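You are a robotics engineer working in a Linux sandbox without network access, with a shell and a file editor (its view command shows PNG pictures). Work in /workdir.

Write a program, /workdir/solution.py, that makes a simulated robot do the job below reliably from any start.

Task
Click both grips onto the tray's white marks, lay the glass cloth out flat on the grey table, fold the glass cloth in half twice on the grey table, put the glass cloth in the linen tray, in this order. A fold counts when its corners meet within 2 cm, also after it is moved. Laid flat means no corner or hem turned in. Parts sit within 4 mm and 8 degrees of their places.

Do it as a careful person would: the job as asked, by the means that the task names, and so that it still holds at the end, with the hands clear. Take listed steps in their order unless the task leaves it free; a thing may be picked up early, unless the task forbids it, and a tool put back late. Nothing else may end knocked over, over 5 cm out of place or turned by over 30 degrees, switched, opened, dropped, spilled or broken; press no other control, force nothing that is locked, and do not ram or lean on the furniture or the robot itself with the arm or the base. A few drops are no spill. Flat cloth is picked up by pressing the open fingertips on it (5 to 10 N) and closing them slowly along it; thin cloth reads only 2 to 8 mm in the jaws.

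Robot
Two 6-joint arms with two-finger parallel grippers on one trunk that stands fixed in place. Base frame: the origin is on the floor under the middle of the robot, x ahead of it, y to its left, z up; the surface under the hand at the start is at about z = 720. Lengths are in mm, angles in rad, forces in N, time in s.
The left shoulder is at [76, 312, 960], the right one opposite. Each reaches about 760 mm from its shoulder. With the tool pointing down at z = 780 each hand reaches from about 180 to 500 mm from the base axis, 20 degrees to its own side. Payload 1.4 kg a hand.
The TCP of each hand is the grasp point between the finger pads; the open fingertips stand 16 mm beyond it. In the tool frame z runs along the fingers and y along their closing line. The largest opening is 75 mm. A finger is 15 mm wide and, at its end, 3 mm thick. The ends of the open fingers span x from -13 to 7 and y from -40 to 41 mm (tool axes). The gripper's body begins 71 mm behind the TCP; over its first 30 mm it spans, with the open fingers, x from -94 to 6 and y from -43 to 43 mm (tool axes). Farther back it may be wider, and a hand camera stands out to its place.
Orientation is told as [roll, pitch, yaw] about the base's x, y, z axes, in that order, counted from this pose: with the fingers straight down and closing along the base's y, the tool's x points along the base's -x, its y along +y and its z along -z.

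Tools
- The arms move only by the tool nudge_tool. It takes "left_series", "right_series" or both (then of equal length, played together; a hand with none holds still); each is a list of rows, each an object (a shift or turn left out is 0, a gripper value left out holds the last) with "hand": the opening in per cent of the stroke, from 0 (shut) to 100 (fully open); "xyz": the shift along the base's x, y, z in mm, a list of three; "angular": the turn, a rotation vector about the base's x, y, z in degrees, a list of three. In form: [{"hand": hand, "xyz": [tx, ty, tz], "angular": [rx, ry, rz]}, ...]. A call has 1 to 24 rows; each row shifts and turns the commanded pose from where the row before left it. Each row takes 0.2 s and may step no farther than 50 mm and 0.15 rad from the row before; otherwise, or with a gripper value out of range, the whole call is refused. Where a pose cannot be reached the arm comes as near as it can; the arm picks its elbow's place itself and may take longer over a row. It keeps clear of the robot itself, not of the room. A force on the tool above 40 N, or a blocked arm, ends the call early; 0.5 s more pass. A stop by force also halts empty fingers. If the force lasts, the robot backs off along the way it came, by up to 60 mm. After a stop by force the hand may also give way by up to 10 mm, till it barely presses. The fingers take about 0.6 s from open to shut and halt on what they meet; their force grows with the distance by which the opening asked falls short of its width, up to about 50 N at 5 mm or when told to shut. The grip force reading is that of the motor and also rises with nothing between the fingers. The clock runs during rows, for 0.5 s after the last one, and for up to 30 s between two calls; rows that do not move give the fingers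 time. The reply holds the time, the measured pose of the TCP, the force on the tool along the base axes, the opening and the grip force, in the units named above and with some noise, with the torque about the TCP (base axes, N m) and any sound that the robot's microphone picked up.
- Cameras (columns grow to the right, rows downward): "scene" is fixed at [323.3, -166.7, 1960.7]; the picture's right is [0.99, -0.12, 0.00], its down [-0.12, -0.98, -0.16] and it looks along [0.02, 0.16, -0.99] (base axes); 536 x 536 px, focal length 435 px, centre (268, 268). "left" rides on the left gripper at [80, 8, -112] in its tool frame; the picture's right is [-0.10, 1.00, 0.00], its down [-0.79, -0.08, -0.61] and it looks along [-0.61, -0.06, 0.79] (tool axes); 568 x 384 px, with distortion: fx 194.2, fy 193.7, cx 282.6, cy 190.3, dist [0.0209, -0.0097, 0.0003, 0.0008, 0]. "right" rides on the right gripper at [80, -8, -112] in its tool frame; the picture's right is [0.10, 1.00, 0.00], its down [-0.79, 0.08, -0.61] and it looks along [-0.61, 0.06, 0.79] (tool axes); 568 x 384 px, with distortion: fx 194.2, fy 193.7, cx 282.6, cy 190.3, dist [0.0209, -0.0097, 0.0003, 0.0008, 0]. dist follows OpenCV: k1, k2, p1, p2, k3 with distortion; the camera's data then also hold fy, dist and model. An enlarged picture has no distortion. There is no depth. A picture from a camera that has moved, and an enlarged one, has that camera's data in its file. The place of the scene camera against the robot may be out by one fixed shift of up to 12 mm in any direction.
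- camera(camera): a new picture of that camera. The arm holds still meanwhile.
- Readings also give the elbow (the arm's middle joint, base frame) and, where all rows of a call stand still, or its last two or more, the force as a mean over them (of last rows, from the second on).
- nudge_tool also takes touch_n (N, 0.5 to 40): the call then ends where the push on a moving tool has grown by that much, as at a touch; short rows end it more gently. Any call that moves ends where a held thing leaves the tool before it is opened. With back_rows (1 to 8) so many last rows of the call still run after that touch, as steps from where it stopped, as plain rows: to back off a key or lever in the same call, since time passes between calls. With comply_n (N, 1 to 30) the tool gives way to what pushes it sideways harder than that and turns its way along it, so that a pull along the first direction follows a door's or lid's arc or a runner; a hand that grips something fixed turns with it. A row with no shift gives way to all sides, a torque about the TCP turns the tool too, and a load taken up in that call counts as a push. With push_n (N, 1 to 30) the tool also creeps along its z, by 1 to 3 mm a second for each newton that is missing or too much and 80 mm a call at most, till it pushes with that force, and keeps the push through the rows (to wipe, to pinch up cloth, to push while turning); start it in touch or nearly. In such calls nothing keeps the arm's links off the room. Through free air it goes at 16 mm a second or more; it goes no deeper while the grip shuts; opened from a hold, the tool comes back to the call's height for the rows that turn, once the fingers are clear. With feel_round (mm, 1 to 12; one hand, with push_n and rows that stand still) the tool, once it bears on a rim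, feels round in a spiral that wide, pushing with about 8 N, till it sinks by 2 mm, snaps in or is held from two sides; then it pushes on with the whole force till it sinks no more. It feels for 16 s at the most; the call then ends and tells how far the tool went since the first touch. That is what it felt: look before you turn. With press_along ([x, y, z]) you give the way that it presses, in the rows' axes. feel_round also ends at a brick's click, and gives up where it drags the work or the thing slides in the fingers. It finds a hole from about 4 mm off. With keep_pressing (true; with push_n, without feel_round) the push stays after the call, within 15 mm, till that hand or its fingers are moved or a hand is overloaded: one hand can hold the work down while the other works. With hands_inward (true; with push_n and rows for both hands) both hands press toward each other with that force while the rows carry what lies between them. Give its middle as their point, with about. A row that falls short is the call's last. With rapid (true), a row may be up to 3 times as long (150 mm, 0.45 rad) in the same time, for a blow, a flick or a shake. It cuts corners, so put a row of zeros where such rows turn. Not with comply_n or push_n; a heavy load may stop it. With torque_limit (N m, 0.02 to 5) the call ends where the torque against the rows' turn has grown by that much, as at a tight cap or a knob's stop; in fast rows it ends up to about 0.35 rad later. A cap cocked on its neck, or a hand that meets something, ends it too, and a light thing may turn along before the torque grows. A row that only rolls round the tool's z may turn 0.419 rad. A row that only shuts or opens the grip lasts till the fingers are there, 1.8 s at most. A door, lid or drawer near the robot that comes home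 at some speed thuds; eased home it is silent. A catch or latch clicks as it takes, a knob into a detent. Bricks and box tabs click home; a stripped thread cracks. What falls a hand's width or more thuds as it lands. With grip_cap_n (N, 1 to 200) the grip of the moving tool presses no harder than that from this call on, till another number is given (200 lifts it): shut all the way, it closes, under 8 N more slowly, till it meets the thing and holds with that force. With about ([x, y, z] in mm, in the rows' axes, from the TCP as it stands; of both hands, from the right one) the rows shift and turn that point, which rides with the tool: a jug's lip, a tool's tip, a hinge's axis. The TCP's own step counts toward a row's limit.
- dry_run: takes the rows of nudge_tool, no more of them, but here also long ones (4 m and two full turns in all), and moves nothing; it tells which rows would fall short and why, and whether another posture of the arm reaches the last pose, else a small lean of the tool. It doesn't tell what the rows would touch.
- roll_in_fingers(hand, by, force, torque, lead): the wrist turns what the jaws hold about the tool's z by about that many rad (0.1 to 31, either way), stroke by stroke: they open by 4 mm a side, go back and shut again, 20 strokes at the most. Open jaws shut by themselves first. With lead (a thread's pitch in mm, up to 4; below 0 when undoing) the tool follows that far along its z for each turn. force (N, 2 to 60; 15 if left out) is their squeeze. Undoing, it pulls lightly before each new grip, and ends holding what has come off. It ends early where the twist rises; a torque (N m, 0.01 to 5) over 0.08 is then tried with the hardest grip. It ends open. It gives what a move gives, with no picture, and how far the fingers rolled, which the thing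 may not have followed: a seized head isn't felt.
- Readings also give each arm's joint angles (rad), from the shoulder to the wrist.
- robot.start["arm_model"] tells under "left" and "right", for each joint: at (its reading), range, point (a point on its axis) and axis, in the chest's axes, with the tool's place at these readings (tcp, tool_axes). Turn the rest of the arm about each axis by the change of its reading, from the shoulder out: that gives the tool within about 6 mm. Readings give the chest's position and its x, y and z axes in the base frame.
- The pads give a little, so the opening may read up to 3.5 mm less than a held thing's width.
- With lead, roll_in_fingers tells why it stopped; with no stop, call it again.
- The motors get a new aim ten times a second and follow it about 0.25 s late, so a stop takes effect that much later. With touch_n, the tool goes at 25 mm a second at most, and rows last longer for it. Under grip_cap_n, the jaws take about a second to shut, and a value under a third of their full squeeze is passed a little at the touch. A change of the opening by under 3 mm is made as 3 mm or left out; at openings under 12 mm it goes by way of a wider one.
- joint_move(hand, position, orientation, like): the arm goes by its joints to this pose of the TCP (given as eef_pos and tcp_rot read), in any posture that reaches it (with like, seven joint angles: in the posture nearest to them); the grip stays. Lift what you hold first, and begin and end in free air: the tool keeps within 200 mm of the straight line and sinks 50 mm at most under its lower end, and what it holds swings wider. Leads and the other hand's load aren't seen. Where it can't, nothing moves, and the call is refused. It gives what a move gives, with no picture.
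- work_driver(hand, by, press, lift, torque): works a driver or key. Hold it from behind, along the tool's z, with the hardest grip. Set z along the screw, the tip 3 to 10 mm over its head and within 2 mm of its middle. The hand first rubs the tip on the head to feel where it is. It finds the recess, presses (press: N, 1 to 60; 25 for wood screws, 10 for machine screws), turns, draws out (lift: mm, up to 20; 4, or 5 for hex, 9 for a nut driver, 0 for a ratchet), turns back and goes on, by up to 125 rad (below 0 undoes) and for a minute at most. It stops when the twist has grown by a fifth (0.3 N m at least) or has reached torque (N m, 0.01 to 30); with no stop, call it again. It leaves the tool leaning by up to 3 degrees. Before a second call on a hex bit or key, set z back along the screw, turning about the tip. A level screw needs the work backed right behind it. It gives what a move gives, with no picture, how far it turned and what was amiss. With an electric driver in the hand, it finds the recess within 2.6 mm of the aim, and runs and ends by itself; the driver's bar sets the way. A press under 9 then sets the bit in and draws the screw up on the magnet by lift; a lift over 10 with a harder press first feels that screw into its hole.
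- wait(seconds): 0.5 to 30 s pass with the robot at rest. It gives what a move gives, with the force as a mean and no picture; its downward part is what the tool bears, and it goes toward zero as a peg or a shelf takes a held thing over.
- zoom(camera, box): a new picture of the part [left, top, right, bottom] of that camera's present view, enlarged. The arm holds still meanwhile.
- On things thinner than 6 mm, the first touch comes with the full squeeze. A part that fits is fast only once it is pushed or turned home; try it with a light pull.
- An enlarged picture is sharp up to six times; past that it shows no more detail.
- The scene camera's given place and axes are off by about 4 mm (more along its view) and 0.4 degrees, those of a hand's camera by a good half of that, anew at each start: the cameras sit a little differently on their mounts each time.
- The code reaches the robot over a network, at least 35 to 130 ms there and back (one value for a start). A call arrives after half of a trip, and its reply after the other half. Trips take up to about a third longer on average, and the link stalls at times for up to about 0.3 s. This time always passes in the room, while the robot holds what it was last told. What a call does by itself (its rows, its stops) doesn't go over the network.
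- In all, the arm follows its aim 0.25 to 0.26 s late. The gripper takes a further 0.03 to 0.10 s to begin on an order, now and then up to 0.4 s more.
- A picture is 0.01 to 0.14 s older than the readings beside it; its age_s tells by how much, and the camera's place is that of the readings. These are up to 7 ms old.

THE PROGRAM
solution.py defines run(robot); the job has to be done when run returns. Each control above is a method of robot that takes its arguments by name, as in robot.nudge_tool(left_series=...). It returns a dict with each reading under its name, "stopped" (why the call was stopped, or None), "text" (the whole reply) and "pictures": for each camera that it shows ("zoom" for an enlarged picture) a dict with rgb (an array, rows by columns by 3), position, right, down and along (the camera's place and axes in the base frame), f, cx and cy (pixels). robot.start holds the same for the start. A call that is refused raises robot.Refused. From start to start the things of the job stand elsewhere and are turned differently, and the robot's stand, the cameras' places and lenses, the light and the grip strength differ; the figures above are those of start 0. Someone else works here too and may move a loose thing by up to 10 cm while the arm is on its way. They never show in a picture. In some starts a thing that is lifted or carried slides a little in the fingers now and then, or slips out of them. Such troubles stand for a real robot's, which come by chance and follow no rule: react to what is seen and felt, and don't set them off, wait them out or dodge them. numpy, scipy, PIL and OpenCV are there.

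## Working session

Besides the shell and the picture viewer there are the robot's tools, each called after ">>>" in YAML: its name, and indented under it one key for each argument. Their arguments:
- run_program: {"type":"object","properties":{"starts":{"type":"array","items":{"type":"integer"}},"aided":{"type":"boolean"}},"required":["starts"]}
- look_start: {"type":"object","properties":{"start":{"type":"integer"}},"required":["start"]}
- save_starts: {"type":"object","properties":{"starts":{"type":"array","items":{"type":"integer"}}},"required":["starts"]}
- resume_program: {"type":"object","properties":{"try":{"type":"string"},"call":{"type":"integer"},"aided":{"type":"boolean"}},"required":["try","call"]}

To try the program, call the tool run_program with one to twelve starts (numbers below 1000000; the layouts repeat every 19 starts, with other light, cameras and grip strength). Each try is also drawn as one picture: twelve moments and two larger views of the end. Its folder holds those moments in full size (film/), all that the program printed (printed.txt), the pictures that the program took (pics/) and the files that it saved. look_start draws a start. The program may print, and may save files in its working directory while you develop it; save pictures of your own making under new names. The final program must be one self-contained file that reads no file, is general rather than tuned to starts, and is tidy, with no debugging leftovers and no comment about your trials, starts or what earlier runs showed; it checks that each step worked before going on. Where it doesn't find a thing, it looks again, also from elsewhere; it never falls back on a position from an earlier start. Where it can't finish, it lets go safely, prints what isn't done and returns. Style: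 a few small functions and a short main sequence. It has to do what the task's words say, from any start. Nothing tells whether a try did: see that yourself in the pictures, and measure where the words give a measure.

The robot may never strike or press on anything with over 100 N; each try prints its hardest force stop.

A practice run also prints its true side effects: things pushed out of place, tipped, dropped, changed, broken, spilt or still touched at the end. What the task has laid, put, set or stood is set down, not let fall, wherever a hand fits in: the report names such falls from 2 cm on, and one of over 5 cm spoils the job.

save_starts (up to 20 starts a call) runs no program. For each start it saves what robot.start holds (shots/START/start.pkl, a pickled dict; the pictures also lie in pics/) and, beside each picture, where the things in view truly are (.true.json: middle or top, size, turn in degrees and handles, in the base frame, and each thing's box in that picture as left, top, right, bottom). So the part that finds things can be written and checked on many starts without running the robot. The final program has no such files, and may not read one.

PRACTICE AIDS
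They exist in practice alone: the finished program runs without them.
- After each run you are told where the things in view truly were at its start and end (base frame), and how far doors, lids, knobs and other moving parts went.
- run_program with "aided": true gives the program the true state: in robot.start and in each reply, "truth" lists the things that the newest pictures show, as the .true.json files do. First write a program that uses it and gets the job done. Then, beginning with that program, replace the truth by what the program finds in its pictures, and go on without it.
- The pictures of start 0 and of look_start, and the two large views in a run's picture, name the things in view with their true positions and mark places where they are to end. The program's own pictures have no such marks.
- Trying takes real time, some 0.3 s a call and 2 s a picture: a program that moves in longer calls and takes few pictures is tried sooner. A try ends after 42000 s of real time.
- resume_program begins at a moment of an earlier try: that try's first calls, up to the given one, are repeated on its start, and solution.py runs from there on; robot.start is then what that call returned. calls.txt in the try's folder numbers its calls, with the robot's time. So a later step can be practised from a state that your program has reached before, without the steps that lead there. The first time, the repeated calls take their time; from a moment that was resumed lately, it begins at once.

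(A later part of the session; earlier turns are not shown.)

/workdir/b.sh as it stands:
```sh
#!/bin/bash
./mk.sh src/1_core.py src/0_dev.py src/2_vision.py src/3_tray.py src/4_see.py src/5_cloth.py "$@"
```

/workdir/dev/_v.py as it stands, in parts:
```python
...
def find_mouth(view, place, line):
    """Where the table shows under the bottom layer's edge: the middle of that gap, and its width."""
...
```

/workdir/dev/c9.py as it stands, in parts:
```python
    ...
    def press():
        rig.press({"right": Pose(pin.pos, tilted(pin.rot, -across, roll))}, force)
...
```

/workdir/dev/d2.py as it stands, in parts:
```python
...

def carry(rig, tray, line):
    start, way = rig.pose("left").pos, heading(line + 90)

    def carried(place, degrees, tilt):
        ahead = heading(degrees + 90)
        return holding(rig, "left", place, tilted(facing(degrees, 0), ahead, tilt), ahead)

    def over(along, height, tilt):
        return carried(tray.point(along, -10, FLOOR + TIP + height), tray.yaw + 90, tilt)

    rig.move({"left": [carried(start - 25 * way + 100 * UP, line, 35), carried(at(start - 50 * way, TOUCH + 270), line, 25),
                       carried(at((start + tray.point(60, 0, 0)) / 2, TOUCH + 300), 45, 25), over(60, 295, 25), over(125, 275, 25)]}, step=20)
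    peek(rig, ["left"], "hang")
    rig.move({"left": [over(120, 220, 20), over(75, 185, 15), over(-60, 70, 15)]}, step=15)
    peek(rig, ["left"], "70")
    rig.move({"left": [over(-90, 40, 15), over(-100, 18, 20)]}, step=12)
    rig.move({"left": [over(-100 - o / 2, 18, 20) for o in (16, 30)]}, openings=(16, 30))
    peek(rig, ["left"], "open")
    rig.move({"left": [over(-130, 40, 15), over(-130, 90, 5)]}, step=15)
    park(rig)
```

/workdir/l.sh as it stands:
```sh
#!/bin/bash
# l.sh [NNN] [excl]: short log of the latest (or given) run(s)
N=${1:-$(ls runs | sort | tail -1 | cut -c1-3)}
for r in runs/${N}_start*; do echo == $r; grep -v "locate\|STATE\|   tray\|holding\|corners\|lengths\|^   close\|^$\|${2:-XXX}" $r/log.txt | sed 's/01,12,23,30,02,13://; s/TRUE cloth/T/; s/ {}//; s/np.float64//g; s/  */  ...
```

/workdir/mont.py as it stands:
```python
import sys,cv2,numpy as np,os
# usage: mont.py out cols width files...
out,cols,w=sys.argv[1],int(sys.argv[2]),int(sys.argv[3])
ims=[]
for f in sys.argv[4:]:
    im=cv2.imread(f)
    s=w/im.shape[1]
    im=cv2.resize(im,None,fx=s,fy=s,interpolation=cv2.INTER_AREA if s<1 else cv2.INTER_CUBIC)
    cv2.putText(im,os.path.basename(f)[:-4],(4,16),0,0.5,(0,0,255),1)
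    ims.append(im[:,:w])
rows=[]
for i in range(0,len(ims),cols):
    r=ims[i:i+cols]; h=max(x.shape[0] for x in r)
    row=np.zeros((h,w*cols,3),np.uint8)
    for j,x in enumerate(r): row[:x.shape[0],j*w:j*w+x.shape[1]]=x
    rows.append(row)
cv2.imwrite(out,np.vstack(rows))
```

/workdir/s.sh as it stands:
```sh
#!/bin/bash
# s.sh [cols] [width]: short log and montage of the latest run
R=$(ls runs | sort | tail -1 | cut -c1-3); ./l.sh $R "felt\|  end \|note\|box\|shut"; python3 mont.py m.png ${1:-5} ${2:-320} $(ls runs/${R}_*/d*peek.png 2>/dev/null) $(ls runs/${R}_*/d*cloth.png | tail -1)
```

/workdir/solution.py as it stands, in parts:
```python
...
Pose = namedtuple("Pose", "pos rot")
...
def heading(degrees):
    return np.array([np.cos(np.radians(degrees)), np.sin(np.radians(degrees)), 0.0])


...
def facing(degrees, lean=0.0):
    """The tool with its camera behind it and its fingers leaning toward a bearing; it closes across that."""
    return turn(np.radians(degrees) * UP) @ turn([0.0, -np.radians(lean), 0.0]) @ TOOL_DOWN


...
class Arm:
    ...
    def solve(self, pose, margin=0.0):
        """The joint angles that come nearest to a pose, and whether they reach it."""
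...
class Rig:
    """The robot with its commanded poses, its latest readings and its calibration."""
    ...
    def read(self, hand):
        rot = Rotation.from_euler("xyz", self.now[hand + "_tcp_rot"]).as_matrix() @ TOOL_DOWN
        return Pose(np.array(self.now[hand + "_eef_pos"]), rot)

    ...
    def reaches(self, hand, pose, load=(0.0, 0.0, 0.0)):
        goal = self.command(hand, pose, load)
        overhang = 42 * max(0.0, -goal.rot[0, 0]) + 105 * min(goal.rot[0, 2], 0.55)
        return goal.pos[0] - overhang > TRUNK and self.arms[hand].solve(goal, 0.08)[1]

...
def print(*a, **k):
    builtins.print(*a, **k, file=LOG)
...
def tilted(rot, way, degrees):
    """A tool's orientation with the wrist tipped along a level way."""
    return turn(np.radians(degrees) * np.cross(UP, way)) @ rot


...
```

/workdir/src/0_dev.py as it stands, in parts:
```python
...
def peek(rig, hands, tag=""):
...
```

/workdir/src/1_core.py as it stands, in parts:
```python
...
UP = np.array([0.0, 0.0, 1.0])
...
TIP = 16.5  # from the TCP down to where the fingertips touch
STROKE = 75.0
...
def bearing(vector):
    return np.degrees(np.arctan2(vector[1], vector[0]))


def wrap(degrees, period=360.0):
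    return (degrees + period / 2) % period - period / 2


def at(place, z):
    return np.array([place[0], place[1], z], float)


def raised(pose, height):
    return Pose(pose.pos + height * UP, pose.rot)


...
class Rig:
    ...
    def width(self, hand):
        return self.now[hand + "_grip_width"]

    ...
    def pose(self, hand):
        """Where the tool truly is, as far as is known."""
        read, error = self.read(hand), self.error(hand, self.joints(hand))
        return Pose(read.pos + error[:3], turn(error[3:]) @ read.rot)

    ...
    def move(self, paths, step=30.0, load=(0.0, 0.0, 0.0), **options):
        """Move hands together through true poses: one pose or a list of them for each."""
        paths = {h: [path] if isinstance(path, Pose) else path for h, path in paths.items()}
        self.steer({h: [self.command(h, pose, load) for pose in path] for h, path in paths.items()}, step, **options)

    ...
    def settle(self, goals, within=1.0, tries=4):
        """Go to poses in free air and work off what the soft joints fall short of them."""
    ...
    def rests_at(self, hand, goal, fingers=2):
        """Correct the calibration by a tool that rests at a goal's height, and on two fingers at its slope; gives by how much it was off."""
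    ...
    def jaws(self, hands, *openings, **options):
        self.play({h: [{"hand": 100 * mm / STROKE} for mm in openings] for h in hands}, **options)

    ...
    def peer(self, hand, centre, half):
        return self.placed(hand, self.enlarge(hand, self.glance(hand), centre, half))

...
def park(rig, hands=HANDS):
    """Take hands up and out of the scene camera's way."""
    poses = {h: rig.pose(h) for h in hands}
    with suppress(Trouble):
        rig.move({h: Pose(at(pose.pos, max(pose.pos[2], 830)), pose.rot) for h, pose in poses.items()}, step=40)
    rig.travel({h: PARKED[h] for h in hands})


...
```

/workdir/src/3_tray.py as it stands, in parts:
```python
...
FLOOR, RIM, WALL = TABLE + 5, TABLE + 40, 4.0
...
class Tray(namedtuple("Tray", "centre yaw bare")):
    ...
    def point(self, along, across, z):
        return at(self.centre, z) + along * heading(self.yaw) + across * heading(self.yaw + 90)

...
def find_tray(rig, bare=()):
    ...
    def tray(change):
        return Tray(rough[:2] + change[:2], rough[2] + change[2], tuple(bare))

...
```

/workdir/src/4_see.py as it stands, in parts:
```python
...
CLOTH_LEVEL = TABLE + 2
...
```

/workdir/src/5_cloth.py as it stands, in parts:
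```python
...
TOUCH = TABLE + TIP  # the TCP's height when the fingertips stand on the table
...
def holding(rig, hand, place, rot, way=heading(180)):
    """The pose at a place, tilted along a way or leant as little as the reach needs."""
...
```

```bash
cd /workdir && ./s.sh 5 320; grep note runs/145_*/log.txt | cut -c1-150
```

```text
== runs/145_start41
 T [[338, 91, 723], [342, 89, 721], [351, 84, 726], [345, 87, 724]] 0.26 740.0 [ 4.9 11.4 7. 8.1 15.1 4.7]
 T [[335, 4, 723], [339, 2, 721], [348, -3, 726], [342, 0, 724]] 0.26 740.0 [ 4.9 11.4 7. 8.1 15.1 4.7]
 rests [ 4.3 -0. ] [-1.9, 1.4, 6.2]
 rests [ 6.3 -0. ] [-2.0, -1.7, 22.2]
 w 67.5 drift 1.6 roll 1.5 [-2.4, -3.4, 23.4] -0.03 [ 1. 2. -1.]
 mouth 6.0 -8.5 wide 5.0 high 5.4
 w 65.0 drift 0.2 roll 2.3 [-1.6, -2.5, 24.7] 0.26 [ 1. 2. -1.]
 mouth 5.4 -7.5 wide 5.5 high 5.5
 rests [0.8 0. ] [-4.6, -4.1, 25.6]
 w 68.8 drift 1.3 roll 2.4 [-1.9, -3.6, 25.9] 0.12 [ 0. 4. -0.]
 mouth 4.0 0.0 wide 0.0 high 3.0
 w 62.4 drift -0.0 roll 3.1 [-1.3, -2.2, 24.7] 0.46 [ 0. 4. -1.]
 mouth 3.5 -2.5 wide 11.5 high 6.6
 rests [0.5 0. ] [-4.5, -4.6, 27.3]
 w 67.8 drift 2.1 roll 3.0 [-3.3, -3.9, 27.3] 0.11 [ 1. 6. -0.]
 mouth -3.5 4.0 wide 3.5 high 4.0
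 w 62.4 drift 0.2 roll 4.1 [-0.4, -3.8, 26.3] 0.56 [-0. 6. -1.]
 mouth -4.2 4.0 wide 4.0 high 4.3
 rests [0.8 0. ] [-1.0, -2.2, 27.3]
 w 68.2 drift 0.9 roll 4.2 [-1.4, -2.1, 26.2] 0.52 [-1. 4. 0.]
 mouth -10.6 -5.5 wide 22.0 high 5.4
 w 64.6 drift 0.7 roll 4.6 [-1.4, -3.4, 26.9] 0.53 [-1. 4. -0.]
 mouth -11.2 -4.5 wide 23.5 high 12.8
 peek before [ 0.6 1. -0.8] [[421, 41, 749]] c0 [354 26 723] 0-3 [-5 4 -1] 1-2 [ -6 3 -12] 0-1 [-3 4 2] 3-2 [-4 3 -9]
 peek in [4. 2.1 0.1] [[424, 20, 749]] c0 [355 27 724] 0-3 [-6 5 -1] 1-2 [ -6 3 -11] 0-1 [-3 4 3] 3-2 [-3 2 -7]
 peek alone 3.8 [[421, 28, 746]] c0 [354 24 736] 0-3 [ -4 10 -10] 1-2 [ 2 12 -25] 0-1 [-7 0 13] 3-2 [-1 2 -2]
 peek hang [[574, 303, 1012]] c0 [545 240 992] 0-3 [-30 15 -19] 1-2 [-38 36 -37] 0-1 [ 6 -25 15] 3-2 [-2 -4 -3]
 peek 70 [[393, 313, 809]] c0 [376 302 779] 0-3 [-17 66 -24] 1-2 [-16 83 -40] 0-1 [-10 -20 8] 3-2 [-9 -3 -8]
 peek open [[334, 313, 756]] c0 [344 297 726] 0-3 [-3 60 0] 1-2 [10 87 -2] 0-1 [-15 -29 0] 3-2 [-2 -2 -2]
 T [[344, 297, 726], [359, 326, 726], [349, 239, 728], [347, 237, 726]] 0.24 751.0 [32.6 87.6 3.5 60.1 58.2 89.8]
   note: 468.3 ['stopped in row 1 (right hand): the held thing left the tool; the commanded pose is now the measured one']
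   note: 482.6 ['stopped in row 1 (right hand): the held thing left the tool; the commanded pose is now the measured one']
   note: 495.5 ['stopped in row 1 (right hand): the held thing left the tool; the commanded pose is now the measured one']
```

View /workdir/m.png

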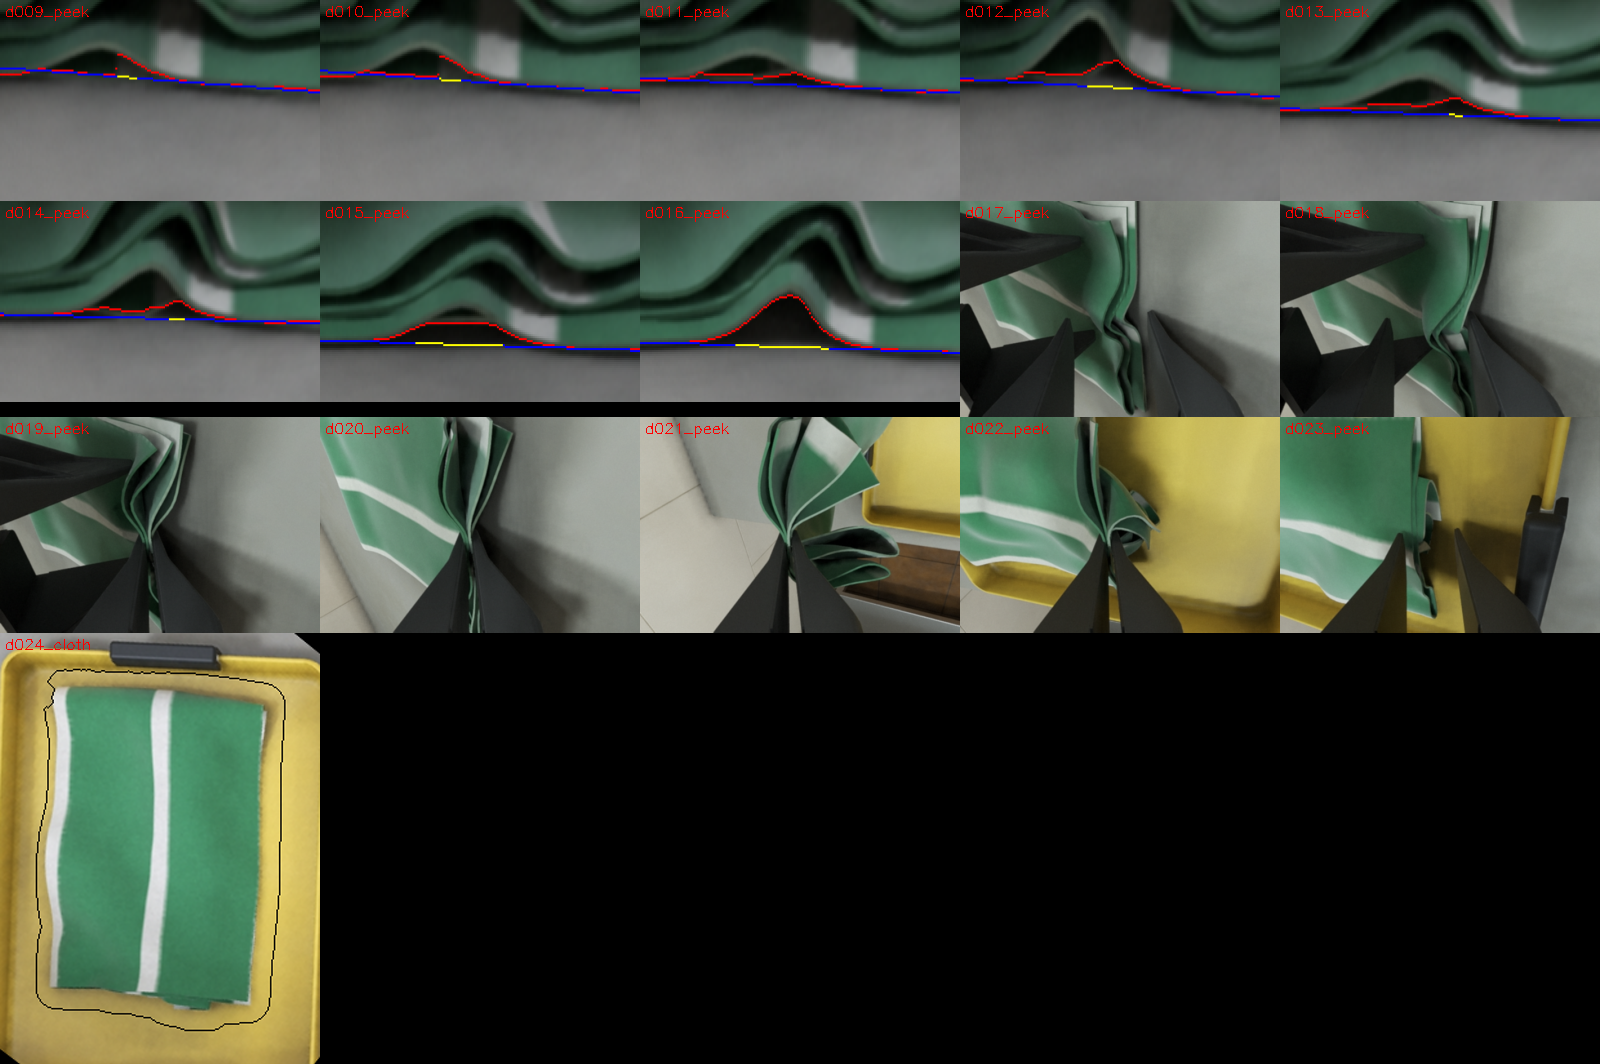

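```bash
cd /workdir; cat dev/reach2.py; tail -32 runs/145_start41/calls.txt | cut -c1-110; sed -n 1,75p src/3_tray.py
```

```text
import pickle, sys, numpy as np
src = open("solution.py").read()
ns = {"__name__": "__main__"}; exec(src, ns); globals().update({k: v for k, v in ns.items() if not k.startswith("__")})
class R: start = pickle.load(open("shots/41/start.pkl", "rb"))
rig = Rig(R)
def wedge(place, normal, tilt, opening, flip, lean=0):
    out = heading(normal)
    rot = tilted(facing(normal + flip, lean), out, tilt)
    return Pose(place - TIP * rot[:, 2] + opening / 2 * np.sign(rot[2, 1]) * rot[:, 1], rot)
for hand, normals, flips in (("right", (0, -15, -30, -45, -60, -90), (90, -90)), ("left", (90, 75, 60, 45, 30, 0), (-90, 90))):
    for flip in flips[:1]:
        for normal in normals:
            row = []
            for x in (340, 400, 460, 520):
                for y in (-150, -50):
                    ts = [t for t in range(20, 65, 5) if rig.reaches(hand, wedge(np.array([x, y, 720.]), normal, t, 36, flip))]
                    row.append(f"{x},{y}:{min(ts) if ts else '-'}-{max(ts) if ts else '-'}")
            print(hand, flip, normal, " ".join(row))
533 513.0 s nudge_tool
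534 514.1 s nudge_tool
535 514.2 s zoom
536 514.2 s camera
537 515.8 s nudge_tool
538 516.0 s zoom
539 516.0 s camera
540 517.2 s nudge_tool
541 518.5 s nudge_tool
542 518.6 s zoom
543 518.6 s camera
544 519.8 s nudge_tool
545 523.1 s nudge_tool
546 526.1 s nudge_tool
547 526.1 s zoom
548 526.1 s camera
549 531.5 s nudge_tool
550 534.9 s nudge_tool
551 534.9 s zoom
552 535.0 s camera
553 539.5 s nudge_tool
554 539.6 s zoom
555 539.6 s camera
556 541.4 s nudge_tool
557 542.3 s nudge_tool
558 542.4 s zoom
559 542.4 s camera
560 544.2 s nudge_tool
561 545.0 s nudge_tool
562 547.9 s nudge_tool
563 547.9 s zoom
564 548.0 s zoom


# ---------------------------------------------------------------- the tray and its grips

FLOOR, RIM, WALL = TABLE + 5, TABLE + 40, 4.0
GRIP_LENGTH, GRIP_WIDTH, GRIP_HEIGHT = 80.0, 14.0, 22.0
SLOT = 12.0  # how far a grip goes down over the rim
GRASP = 20.0  # from a held grip's foot up to the TCP
CARRY = RIM + GRASP + 9
NEAR, FAR = -1, 1


class Tray(namedtuple("Tray", "centre yaw bare")):
    """The tray's place, and the sides whose white marks are in view."""

    HALF = np.array([165.0, 125.0])

    def point(self, along, across, z):
        return at(self.centre, z) + along * heading(self.yaw) + across * heading(self.yaw + 90)

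    def local(self, places):
        return (places - at(self.centre, 0)) @ np.c_[heading(self.yaw), heading(self.yaw + 90)]

    def mark(self, side):
        return self.point(side * (self.HALF[0] - WALL / 2), 0, RIM)

    def right_edge(self):
        return min(self.point(end * self.HALF[0], -self.HALF[1], 0)[1] for end in (NEAR, FAR))

    def level_under(self, place):
        """The height at which a grip's foot stands there."""
        beyond = (np.abs(self.local(place)) - self.HALF).max()
        return FLOOR if beyond < -8 else TABLE if beyond > 6 else RIM - SLOT + 2

    def outline(self, view):
        """The yellow silhouette: the rim where a wall is seen from within, else the wall's shaded foot, and the marks' ends."""
        radius, points, tangents = 20.0, [], []
        for quarter, signs in enumerate(((1, 1), (-1, 1), (-1, -1), (1, -1))):
            hub, start = self.point(*(self.HALF - radius) * signs, 0), self.yaw + 90 * quarter
            steps = [(angle, 0.0) for angle in range(0, 90, 6)] + [(90, run) for run in np.arange(0, 2 * (self.HALF[quarter % 2] - radius), 2.0)]
            points += [hub + radius * heading(start + angle) + run * heading(start + 180) for angle, run in steps]
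            tangents += [heading(start + angle + 90) for angle, _ in steps]
        points, tangents = np.array(points), np.array(tangents)
        points[:, 2] = np.where(np.cross(tangents, view.centre - points)[:, 2] > 0, RIM - 1, TABLE + 9)
        yellow = np.abs(self.local(points)[:, 1]) > GRIP_LENGTH / 2 + 6
        pieces = [(points[yellow], tangents[yellow])]
        for side in self.bare:
            for end in (-1, 1):
                over = np.array([self.point(side * (self.HALF[0] - min(run, WALL)), end * GRIP_LENGTH / 2, RIM - max(run - WALL, 0)) for run in range(14)])
                pieces.append((over[:-1], -side * end * np.diff(over, axis=0)))
        return [np.vstack(part) for part in zip(*pieces)]


def find_tray(rig, bare=()):
    points = grid(at((450, 250), RIM), 400, step=4)
    yellow = biggest(ndimage.binary_opening(rig.look(points[100, 100], 400).sample(points, yellowness) > 0, iterations=2))
    if yellow.sum() * 16 < 2 * Tray.HALF.prod():
        raise Trouble("the tray is not in sight")
    centre, size, angle = cv2.minAreaRect(points[yellow][:, :2].astype(np.float32))
    rough = np.r_[centre, wrap(angle + 90 * (size[0] < size[1]), 180)]
    view = rig.look(centre, 210)

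    def tray(change):
        return Tray(rough[:2] + change[:2], rough[2] + change[2], tuple(bare))

    change = align(*borders(yellowness(view.image)), lambda c: drawn(view, *tray(c).outline(view)), np.diag([15.0, 15.0, 5.0]) ** 2)[0]
    print("   tray", tray(change).centre, round(tray(change).yaw, 2), [(t["centre"], t["yaw"] + 90) for t in true_things(rig, "linen tray") if "centre" in t])  # DEV
    return tray(change)


def find_grips(view, centre, half):
    """The middles and bearings of dark bars of a grip's size."""
    points = grid(centre, half, step=0.5)
    dark = view.sample(points, darkness)
    labels, count = ndimage.label(ndimage.binary_opening(dark > 0, iterations=7))
```

```bash
cd /workdir && cat > dev/reach3.py <<'E'
import pickle, sys, numpy as np
src = open("solution.py").read()
ns = {"__name__": "__main__"}; exec(src, ns); globals().update({k: v for k, v in ns.items() if not k.startswith("__")})
class R: start = pickle.load(open("shots/41/start.pkl", "rb"))
rig = Rig(R)
arm = rig.arms["left"]
for deg in (90, -90, 0):
  for z, xs in ((1020, (250, 290, 330, 370, 450, 550, 630)), (900, (300, 400, 500)), (780, (300, 400, 500, 560, 620))):
    for y in (220, 370):
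        row = []
        for x in xs:
            ok = lambda t, f: f(Pose(np.array([x, y, z], float), tilted(facing(deg), heading(deg + 90), t)))
            ts = [t for t in range(-60, 65, 5) if ok(t, lambda p: arm.solve(p, 0.08)[1])]
            tr = [t for t in range(-60, 65, 5) if ok(t, lambda p: rig.reaches("left", p))]
            f = lambda ts: f"{min(ts)}..{max(ts)}" if ts else "-"
            row.append(f"{x}:{f(ts)}({f(tr)})")
        print(deg, z, y, " ".join(row))
E
python3 dev/reach3.py
```

```text
90 1020 220 250:5..60(5..5) 290:5..60(5..25) 330:5..60(5..60) 370:5..60(5..60) 450:10..60(10..60) 550:15..60(15..60) 630:30..60(30..60)
90 1020 370 250:5..60(5..5) 290:5..60(5..25) 330:5..60(5..60) 370:5..60(5..60) 450:10..60(10..60) 550:20..60(20..60) 630:35..60(35..60)
90 900 220 300:-25..50(-25..50) 400:-15..60(-15..60) 500:-5..60(-5..60)
90 900 370 300:-25..55(-25..55) 400:-15..60(-15..60) 500:-5..60(-5..60)
90 780 220 300:-50..30(-50..30) 400:-30..55(-30..55) 500:-15..60(-15..60) 560:-5..60(-5..60) 620:10..60(10..60)
90 780 370 300:-45..40(-45..40) 400:-30..60(-30..60) 500:-15..60(-15..60) 560:0..60(0..60) 620:10..60(10..60)
-90 1020 220 250:-60..-5(-5..-5) 290:-60..-5(-25..-5) 330:-60..-5(-60..-5) 370:-60..-5(-60..-5) 450:-60..-10(-60..-10) 550:-60..-20(-60..-20) 630:-60..-35(-60..-35)
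-90 1020 370 250:-60..-10(-) 290:-60..-5(-25..-5) 330:-60..-5(-60..-5) 370:-60..-5(-60..-5) 450:-60..-10(-60..-10) 550:-60..-15(-60..-15) 630:-60..-30(-60..-30)
-90 900 220 300:-60..25(-60..25) 400:-60..15(-60..15) 500:-60..0(-60..0)
-90 900 370 300:-45..25(-45..25) 400:-60..15(-60..15) 500:-60..5(-60..5)
-90 780 220 300:-45..45(-45..45) 400:-60..30(-60..30) 500:-60..15(-60..15) 560:-60..0(-60..0) 620:-60..-15(-60..-15)
-90 780 370 300:-30..50(-30..50) 400:-55..30(-55..30) 500:-60..15(-60..15) 560:-60..5(-60..5) 620:-60..-10(-60..-10)
0 1020 220 250:5..45(-) 290:5..50(5..50) 330:10..50(10..50) 370:25..45(25..45) 450:-(-) 550:-(-) 630:-(-)
0 1020 370 250:-40..-10(-) 290:-45..-5(-45..-5) 330:-45..-15(-45..-15) 370:-(-) 450:-(-) 550:-(-) 630:-(-)
0 900 220 300:-45..60(-45..60) 400:-35..60(-35..60) 500:5..60(5..60)
0 900 370 300:-60..45(-60..45) 400:-60..40(-60..40) 500:-55..-5(-55..-5)
0 780 220 300:-60..60(-60..60) 400:-55..60(-55..60) 500:-30..60(-30..60) 560:-(-) 620:-(-)
0 780 370 300:-60..60(-60..60) 400:-60..55(-60..55) 500:-60..35(-60..35) 560:-(-) 620:-(-)
```

```bash
cd /workdir && python3 - <<'E'
s=open('dev/d2.py').read()
head=s[:s.index('def carry')]
carry='''def carry(rig, tray, line, tilt=-15):
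    start, way = rig.pose("left").pos, heading(line + 90)

    def carried(place, degrees, tilt):
        ahead = heading(degrees + 90)
        return holding(rig, "left", place, tilted(facing(degrees, 0), ahead, tilt), ahead)

    def over(along, height, tilt):
        return carried(tray.point(along, -10, FLOOR + TIP + height), tray.yaw - 90, tilt)

    rig.move({"left": [carried(start - 10 * way + 35 * UP, line, 10), carried(start - 40 * way + 110 * UP, line, tilt)]}, step=20)
    peek(rig, ["left"], "110")
    rig.move({"left": [carried(at(start - 50 * way, TOUCH + 200), line - 25, tilt), carried(at(start - 50 * way, TOUCH + 285), line - 60, tilt),
                       carried(at((start + tray.point(-80, 0, 0)) / 2, TOUCH + 300), tray.yaw - 90, tilt), over(-80, 295, tilt), over(-115, 265, tilt)]}, step=20)
    peek(rig, ["left"], "hang")
    rig.move({"left": [over(-112, 220, tilt), over(-70, 185, tilt), over(50, 85, tilt)]}, step=15)
    peek(rig, ["left"], "85")
    rig.move({"left": [over(95, 40, tilt)]}, step=12)
    peek(rig, ["left"], "40")
    rig.move({"left": [over(110, 22, -10)]}, step=12)
    rig.move({"left": [over(110 + o / 2, 22, -10) for o in (14, 26)]}, openings=(14, 26))
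    peek(rig, ["left"], "open")
    rig.move({"left": [over(125, 45, -15), over(125, 90, -15)]}, step=15)
    park(rig)

def only_carry(rig):
    carry(rig, find_tray(rig), wrap(bearing(rig.pose("left").rot[:, 1]) - 90, 180))
'''
open('dev/d3.py','w').write(head+carry)
E
./x4.py d3 "only_carry" 145_start41:1
```

```text
145_start41 resume at ['562', '547.9', 's', 'nudge_tool']
built
```

>>> resume_program:
  try: "145_start41"
  call: 546
  aided: true

```text
start 41: the program ran to its end; ended at 553 s after 25 calls; force stops 0; side effects: none; picture: runs/146_start41/film.png
truly, at the start (base frame, mm): linen tray middle [454.0, 299.0, 740.0], turned -93.0 degrees; tray grip middle [405.0, 321.0, 736.0], turned -93.0 degrees; tray grip middle [503.0, 276.0, 736.0], turned -93.0 degrees; glass cloth middle [489.0, -218.0, 738.0], its own corners [[434.0, -104.0, 721.0], [576.0, -128.0, 721.0], [482.0, -250.0, 743.0], [325.0, -310.0, 722.0]], 30% lying open; grey table top [597.0, -11.0, 720.0], turned -90.0 degrees; linen tray top [454.0, 299.0, 725.0], turned -3.0 degrees
truly, at the end (base frame, mm): linen tray middle [448.0, 301.0, 740.0], turned -92.0 degrees; tray grip middle [285.0, 307.0, 759.0], turned -92.0 degrees; tray grip middle [611.0, 295.0, 759.0], turned -93.0 degrees; glass cloth middle [469.0, 299.0, 736.0], its own corners [[603.0, 348.0, 728.0], [599.0, 343.0, 726.0], [592.0, 350.0, 731.0], [598.0, 351.0, 728.0]], 23% lying open; grey table top [597.0, -11.0, 720.0], turned -90.0 degrees; linen tray top [448.0, 301.0, 725.0], turned -2.0 degrees
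```

```bash
cd /workdir && ./s.sh 3 480; grep "note\|holding" runs/146_*/log.txt | cut -c1-150
```

```text
== runs/146_start41
 peek 110 [[422, -12, 854]] c0 [357 -16 841] 0-3 [-3 34 6] 1-2 [ 6 53 -3] 0-1 [-11 -15 9] 3-2 [-2 4 0]
 peek hang [[332, 315, 1002]] c0 [ 339 361 1005] 0-3 [35 9 19] 1-2 [64 7 15] 0-1 [-23 10 7] 3-2 [6 8 3]
 peek 85 [[496, 310, 823]] c0 [498 351 825] 0-3 [16 -2 13] 1-2 [42 -1 2] 0-1 [-20 3 10] 3-2 [ 6 4 -1]
 peek 40 [[539, 309, 777]] c0 [552 349 782] 0-3 [27 -2 12] 1-2 [40 -2 1] 0-1 [-10 3 12] 3-2 [3 3 1]
 peek open [[571, 306, 762]] c0 [602 349 733] 0-3 [ 5 -3 -2] 1-2 [ 7 -7 -11] 0-1 [3 6 7] 3-2 [ 5 2 -2]
 T [[603, 348, 728], [599, 343, 726], [592, 350, 731], [598, 351, 728]] 0.23 764.0 [ 6.7 11.1 6.8 5.8 11.6 8.3]
      holding left [420.8 -12.4 856.2] 7 10
      holding left [420.7 -22.4 936.5] 7 15
      holding left [ 420.7  -22.4 1021.5] 0 20
```

View /workdir/m.png

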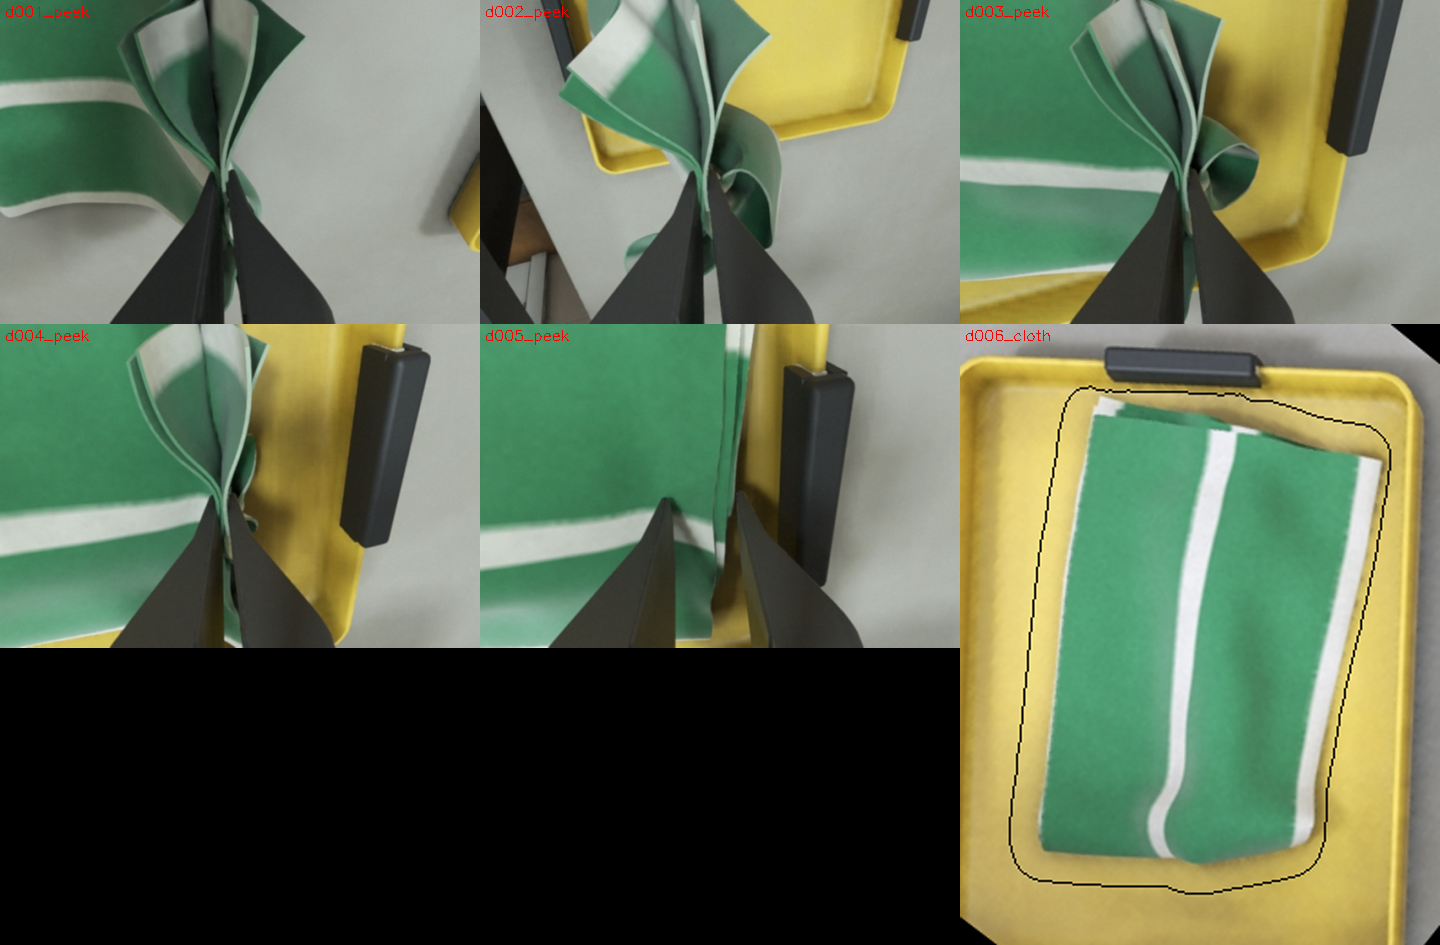

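```bash
cd /workdir; cat dev/mt.py; cat dev/mouth.py | head -30; ls runs/145_start41/pics | head -60 | tr '\n' ' '
```

```text
import pickle, sys, glob, os, numpy as np
src = open("solution.py").read() + open("dev/mouth.py").read()
ns = {"__name__": "__main__"}; exec(src, ns); globals().update({k: v for k, v in ns.items() if not k.startswith("__")})
files = [os.path.abspath(f) for a in sys.argv[1:] for f in sorted(glob.glob(f"runs/{a}*/mouth*.pkl"), reverse=True)]
os.system("rm -rf /tmp/mt; mkdir /tmp/mt"); os.chdir("/tmp/mt")
for f in files:
    d, end, line = pickle.load(open(f, "rb"))
    v = View.__new__(View); v.__dict__.update(d)
    print(f[-26:], end=""); find_mouth(v, end, line)
def find_mouth(view, place, line):
    """Where the table shows under the bottom layer's edge: the middle of that gap, and its width."""
    points = grid(at(place, TABLE), (25, 40), line - 90, 0.5)
    light = ndimage.uniform_filter(view.sample(points, lightness), (1, 3))
    darkest = np.minimum.accumulate(light)
    cloth = (view.sample(points, greenness) > 0) | (light > 1.2 * darkest + 6)
    cloth[-1] = True
    depths, columns = ndimage.median_filter(cloth.argmax(0) / 2, 5), np.arange(points.shape[1])
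    flat = depths <= np.median(depths)
    for _ in range(4):
        edge = np.polyval(np.polyfit(columns[flat], depths[flat], 1), columns)
        flat = np.abs(depths - edge) < 1.5 * np.median(np.abs(depths - edge)) + 0.3
    gap = biggest(depths - edge > 3.5)
    middle = int(columns[gap].mean()) if gap.any() else len(columns) // 2
    im = view.sample(points); im[(2 * depths).astype(int), columns] = (255, 0, 0); im[np.clip(2 * edge, 0, 100).astype(int), columns] = np.where(gap[:, None], (255, 255, 0), (0, 0, 255)); save("peek", cv2.resize(im[::-1], None, fx=2, fy=2, interpolation=cv2.INTER_NEAREST))  # DEV
    print("      mouth", round(edge[middle] - 25, 1), middle / 2 - 40, "wide", gap.sum() / 2, "high", round((depths - edge).max(), 1))  # DEV
    return points[0, middle] + edge[middle] * heading(line - 90), gap.sum() / 2
476_scene.json 476_scene.png 477_zoom.json 477_zoom.png 478_zoom.json 478_zoom.png 479_zoom.json 479_zoom.png 480_zoom.json 480_zoom.png 483_right.json 483_right.png 485_right.json 485_right.png 495_zoom.json 495_zoom.png 496_zoom.json 496_zoom.png 497_zoom.json 497_zoom.png 500_left.json 500_left.png 503_left.json 503_left.png 509_right.json 509_right.png 511_right.json 511_right.png 518_left.json 518_left.png 519_zoom.json 519_zoom.png 522_left.json 522_left.png 523_zoom.json 523_zoom.png 536_left.json 536_left.png 537_zoom.json 537_zoom.png 540_left.json 540_left.png 541_zoom.json 541_zoom.png 551_left.json 551_left.png 552_zoom.json 552_zoom.png 555_left.json 555_left.png 556_zoom.json 556_zoom.png 568_left.json 568_left.png 569_zoom.json 569_zoom.png 572_left.json 572_left.png 573_zoom.json 573_zoom.png 
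```

```bash
cd /workdir && ls runs/*/mouth*.pkl 2>/dev/null | cut -c1-20 | uniq -c; python3 mont.py m.png 3 520 $(ls runs/145_start41/pics/{519,523,537,541,552,556}_zoom.png); python3 - <<'E'
import cv2, numpy as np
im = cv2.imread('/workdir/runs/145_start41/d012_peek.png')[::-1,:,::-1][::2,::2].astype(int)
print(im.shape)
for c in (40,60,68,90,140):
    print(c, [tuple(im[r,c]) for r in range(44,100,4)].__repr__().replace('np.int64','').replace('(','').replace('),',' ').replace(')','|'))
E
```

```text
      4 runs/134_start41/mou
      4 runs/135_start43/mou
      3 runs/136_start41/mou
      4 runs/137_start43/mou
(101, 161, 3)
40 [96  97  96|  88  88  88|  80  81  80|  60  60  60|  35  38  34|  255  0  0|  3  9  4|  68  78  69|  60  82  72|  51  75  65|  34  51  43|  33  53  40|  40  55  47|  30  40  35||]
60 [94  94  94|  89  90  90|  77  79  78|  66  67  67|  51  54  51|  25  38  29|  11  24  16|  5  14  7|  3  8  4|  2  7  4|  2  5  2|  11  17  11|  80  93  81|  55  72  64||]
68 [93  94  93|  86  87  87|  78  79  79|  67  68  67|  52  53  53|  47  51  46|  14  24  16|  7  16  9|  5  10  5|  4  8  4|  3  6  3|  8  13  7|  74  83  71|  59  71  64||]
90 [95  96  96|  88  90  88|  76  78  78|  0  0  255|  19  21  18|  72  81  74|  125  128  128|  123  127  126|  115  118  117|  105  109  107|  66  69  66|  38  38  34|  33  33  29|  31  32  27||]
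140 [93  94  93|  63  63  63|  52  61  53|  63  96  78|  62  101  81|  59  97  78|  51  84  69|  19  38  28|  33  54  41|  57  83  71|  42  61  53|  17  32  23|  49  74  60|  65  86  77||]
```

View /workdir/m.png

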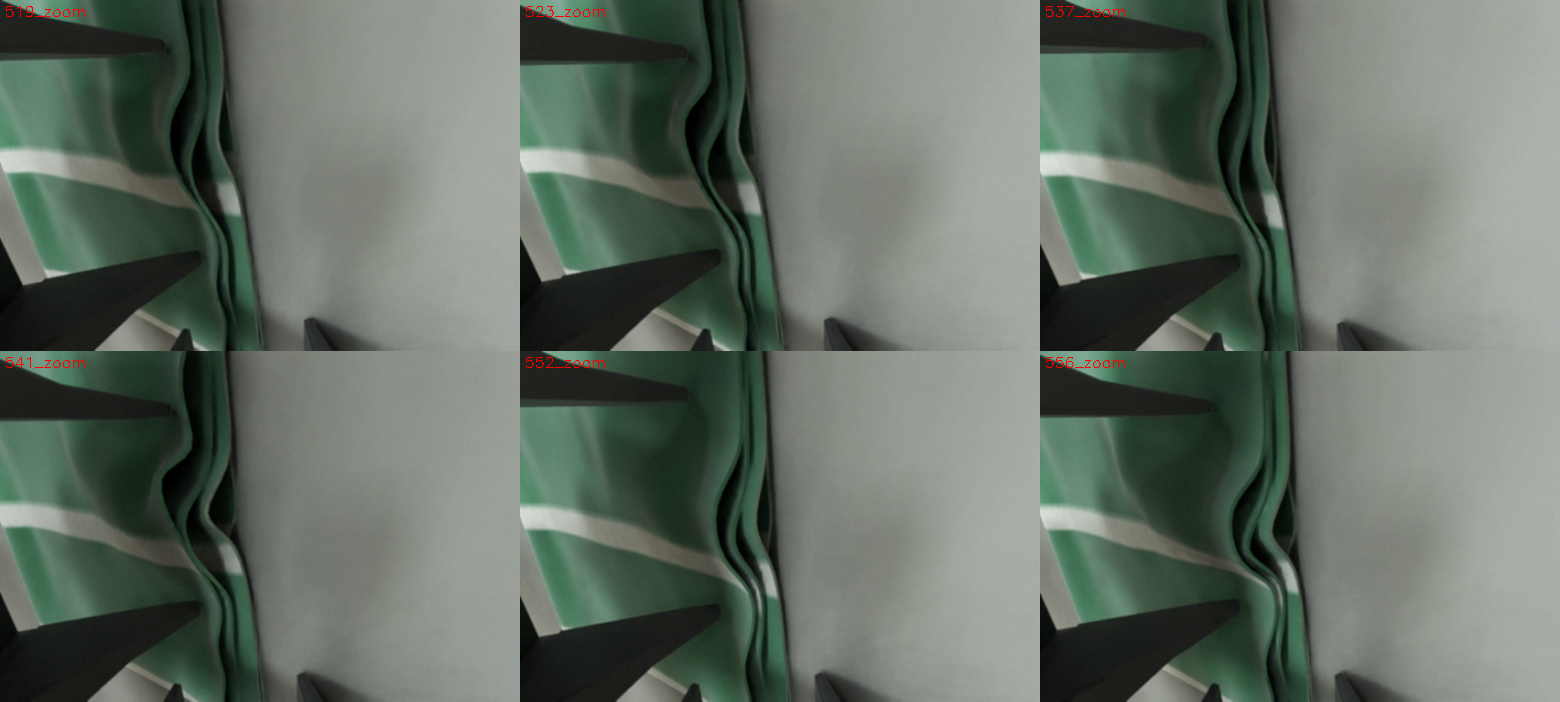

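```bash
cd /workdir && awk '$2>461 && $2<471' runs/145_start41/calls.txt; awk '$2>478 && $2<485' runs/145_start41/calls.txt; grep -h "held thing" runs/*/log.txt | sed 's/.*stopped//' | sort | uniq -c | sort -rn | head; ls runs/145_start41
```

```text
471 462.5 s nudge_tool
472 463.4 s nudge_tool
473 464.3 s nudge_tool
474 464.4 s camera
475 464.4 s zoom
476 465.2 s nudge_tool
477 466.1 s nudge_tool
478 466.2 s camera
479 466.2 s zoom
480 467.0 s nudge_tool
481 468.3 s nudge_tool
482 469.4 s nudge_tool
483 470.3 s nudge_tool
490 478.7 s nudge_tool
491 478.7 s camera
492 478.8 s zoom
493 479.6 s nudge_tool
494 480.5 s nudge_tool
495 480.5 s camera
496 480.6 s zoom
497 481.4 s nudge_tool
498 482.6 s nudge_tool
499 483.8 s nudge_tool
500 484.7 s nudge_tool
      7  in row 1 (right hand): the held thing left the tool; the commanded pose is now the measured one']
      6  in row 3 (left hand): the held thing left the tool; the commanded pose is now the measured one']
      5  in row 5 (right hand): the held thing left the tool; the commanded pose is now the measured one']
      5  in row 3 (right hand): the held thing left the tool; the commanded pose is now the measured one']
      4  in row 5 (right hand): the held thing left the tool; the commanded pose is now the measured one.
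      4  in row 4 (right hand): the held thing left the tool; the commanded pose is now the measured one']
      3  in row 4 (left hand): the held thing left the tool; the commanded pose is now the measured one']
      3  in row 2 (left hand): the held thing left the tool; the commanded pose is now the measured one']
      2  in row 8 (left hand): the held thing left the tool; the commanded pose is now the measured one']
      2  in row 7 (right hand): the held thing left the tool; the commanded pose is now the measured one']
calls.txt
d001_cloth.png
d002_loc_right.png
d003_loc_right.png
d004_cloth.png
d005_loc_left.png
d006_loc_left.png
d007_loc_right.png
d008_loc_right.png
d009_peek.png
d010_peek.png
d011_peek.png
d012_peek.png
d013_peek.png
d014_peek.png
d015_peek.png
d016_peek.png
d017_peek.png
d018_peek.png
d019_peek.png
d020_peek.png
d021_peek.png
d022_peek.png
d023_peek.png
d024_cloth.png
film
film.png
log.txt
pics
printed.txt
solution.py
```

```bash
cd /workdir && awk '$1>=455 && $1<=473 {printf "%s %s %s | ", $1, $2, $4}' runs/145_start41/calls.txt; grep "locate\|  end" runs/145_start41/log.txt | cut -c1-130; grep STATE runs/145_start41/log.txt | cut -c1-80
```

```text
455 443.2 nudge_tool | 456 447.0 nudge_tool | 457 447.0 camera | 458 448.2 nudge_tool | 459 448.3 camera | 460 449.4 nudge_tool | 461 450.2 nudge_tool | 462 451.7 nudge_tool | 463 452.9 nudge_tool | 464 455.0 nudge_tool | 465 455.0 camera | 466 456.2 nudge_tool | 467 456.3 camera | 468 457.1 nudge_tool | 469 458.2 nudge_tool | 470 459.1 nudge_tool | 471 462.5 nudge_tool | 472 463.4 nudge_tool | 473 464.3 nudge_tool |    locate#2 right chg [ 6.2 -7.6 -6.8] [-1.3 -0.2 -0. ] err [-4.7 15.1  1.6] [ 1.1  3.3 -2.6] sd [1.  1.2 0.6] [0.4 0.4 0.2] fit 6
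   locate#3 right chg [ 0.8 -0.7 -0.5] [-0.  -0.   0.1] err [ 1.1  7.  -5.1] [-0.2  3.1 -2.6] sd [0.5 0.7 0.4] [0.3 0.3 0.2] fit 6
      end [ 0  0 -1 -2 -3 -5 -6 -7 -8 -9]
   locate#5 left chg [-4.   2.9 -1.3] [ 0.2  0.5 -0.6] err [ 6.4 19.8  2.5] [-0.4  6.1  3.9] sd [0.9 0.7 1.4] [0.3 0.3 0.2] fit 57
   locate#6 left chg [ 1.6  1.2 -0.1] [-0.  -0.2  0.2] err [ 2.3 22.9  1.3] [-0.2  6.6  3.3] sd [0.6 0.7 1.2] [0.3 0.3 0.2] fit 53
   locate#7 right chg [ 0.6  1.1 -0.3] [ 0.2 -0.2  0.1] err [ 1.7  6.8 -7.2] [-0.5  4.3 -1.8] sd [0.7 1.3 1.1] [0.4 0.3 0.3] fit 2
   locate#8 right chg [-0.1  1.1 -0.7] [ 0.1 -0.4  0.2] err [ 1.6  7.5 -7.3] [-0.3  4.1 -1.8] sd [0.4 1.2 0.4] [0.4 0.2 0.3] fit 4
STATE 547.9 {'state': [-0.02667, -0.01098, 0.00684, 0.06408, -0.02528, 0.06124, 
```

```bash
cd /workdir && python3 - <<'E'
s=open('dev/d3.py').read()
body='''
def setup(rig, force, roll):
    pose = rig.pose("right")
    line = bearing(pose.rot[:, 1]) - 180
    line = wrap(line, 180)
    pin = Pose(at(pose.pos, TOUCH + 4), facing(line + 90, 38))
    end = at(pin.pos + 34 * heading(line + 90) + 8 * heading(line), CLOTH_LEVEL)
    return pin, end, line

def down(rig, pin, line, force, roll):
    rig.jaws(["right"], STROKE)
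    rig.settle({"right": raised(pin, 12)}, within=2)
    rig.move({"right": raised(pin, 1)}, step=8)
    rig.press({"right": Pose(pin.pos, tilted(pin.rot, -heading(line), roll))}, force)
    print("   rests", rig.rests_at("right", pin, 1), rig.now["right_contact_force"])

def report(rig, tag, pin, end, line):
    print("  ", tag, "w", rig.width("right"), "grip", rig.now["right_grip_force"], rig.now["right_contact_force"], rig.now["right_ft_torque"][1], (rig.pose("right").pos - pin.pos).round(1), rig.now["stopped"])
    view = rig.peer("left", end, 45)
    find_mouth(view, end, line)

def up(rig, pin):
    rig.move({"right": [raised(rig.pose("right"), 0), raised(pin, 15)]}, step=12)

def trial(rig):
    pin, end, line = setup(rig, 15, 2.5)
    down(rig, pin, line, 12, 2.5)
    with suppress(Trouble):
        rig.jaws(["right"], 70, 65, 60, 55, push_n=25, press_along=[0, 0, -1], keep_pressing=True)
    print(rig.now["text"][:400])
    report(rig, "push_n", pin, end, line)
    up(rig, pin)
    down(rig, pin, line, 20, 2.5)
    with suppress(Trouble):
        rig.jaws(["right"], 55)
    report(rig, "one row", pin, end, line)
    up(rig, pin)
    down(rig, pin, line, 20, 2.5)
    with suppress(Trouble):
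        for o in (66, 70, 61, 65, 56, 60, 52):
            rig.jaws(["right"], o)
            print("      ", o, rig.width("right"), rig.now["right_grip_force"])
    report(rig, "saw", pin, end, line)
    up(rig, pin)
'''
open('dev/d4.py','w').write(s+body)
E
./x4.py d4 "trial" 145_start41:1
```

```text
145_start41 resume at ['562', '547.9', 's', 'nudge_tool']
built
```

>>> resume_program:
  try: "145_start41"
  call: 469
  aided: true

```text
start 41: the program ran to its end; ended at 501 s after 37 calls; force stops 0; side effects: glass cloth is still touched; picture: runs/147_start41/film.png
truly, at the start (base frame, mm): linen tray middle [454.0, 299.0, 740.0], turned -93.0 degrees; tray grip middle [405.0, 321.0, 736.0], turned -93.0 degrees; tray grip middle [503.0, 276.0, 736.0], turned -93.0 degrees; glass cloth middle [489.0, -218.0, 738.0], its own corners [[434.0, -104.0, 721.0], [576.0, -128.0, 721.0], [482.0, -250.0, 743.0], [325.0, -310.0, 722.0]], 30% lying open; grey table top [597.0, -11.0, 720.0], turned -90.0 degrees; linen tray top [454.0, 299.0, 725.0], turned -3.0 degrees
truly, at the end (base frame, mm): linen tray middle [448.0, 301.0, 740.0], turned -92.0 degrees; tray grip middle [611.0, 295.0, 759.0], turned -93.0 degrees; glass cloth middle [426.0, -104.0, 724.0], its own corners [[342.0, 11.0, 723.0], [345.0, 8.0, 721.0], [350.0, 4.0, 726.0], [349.0, 7.0, 724.0]], 26% lying open; grey table top [597.0, -11.0, 720.0], turned -90.0 degrees
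```

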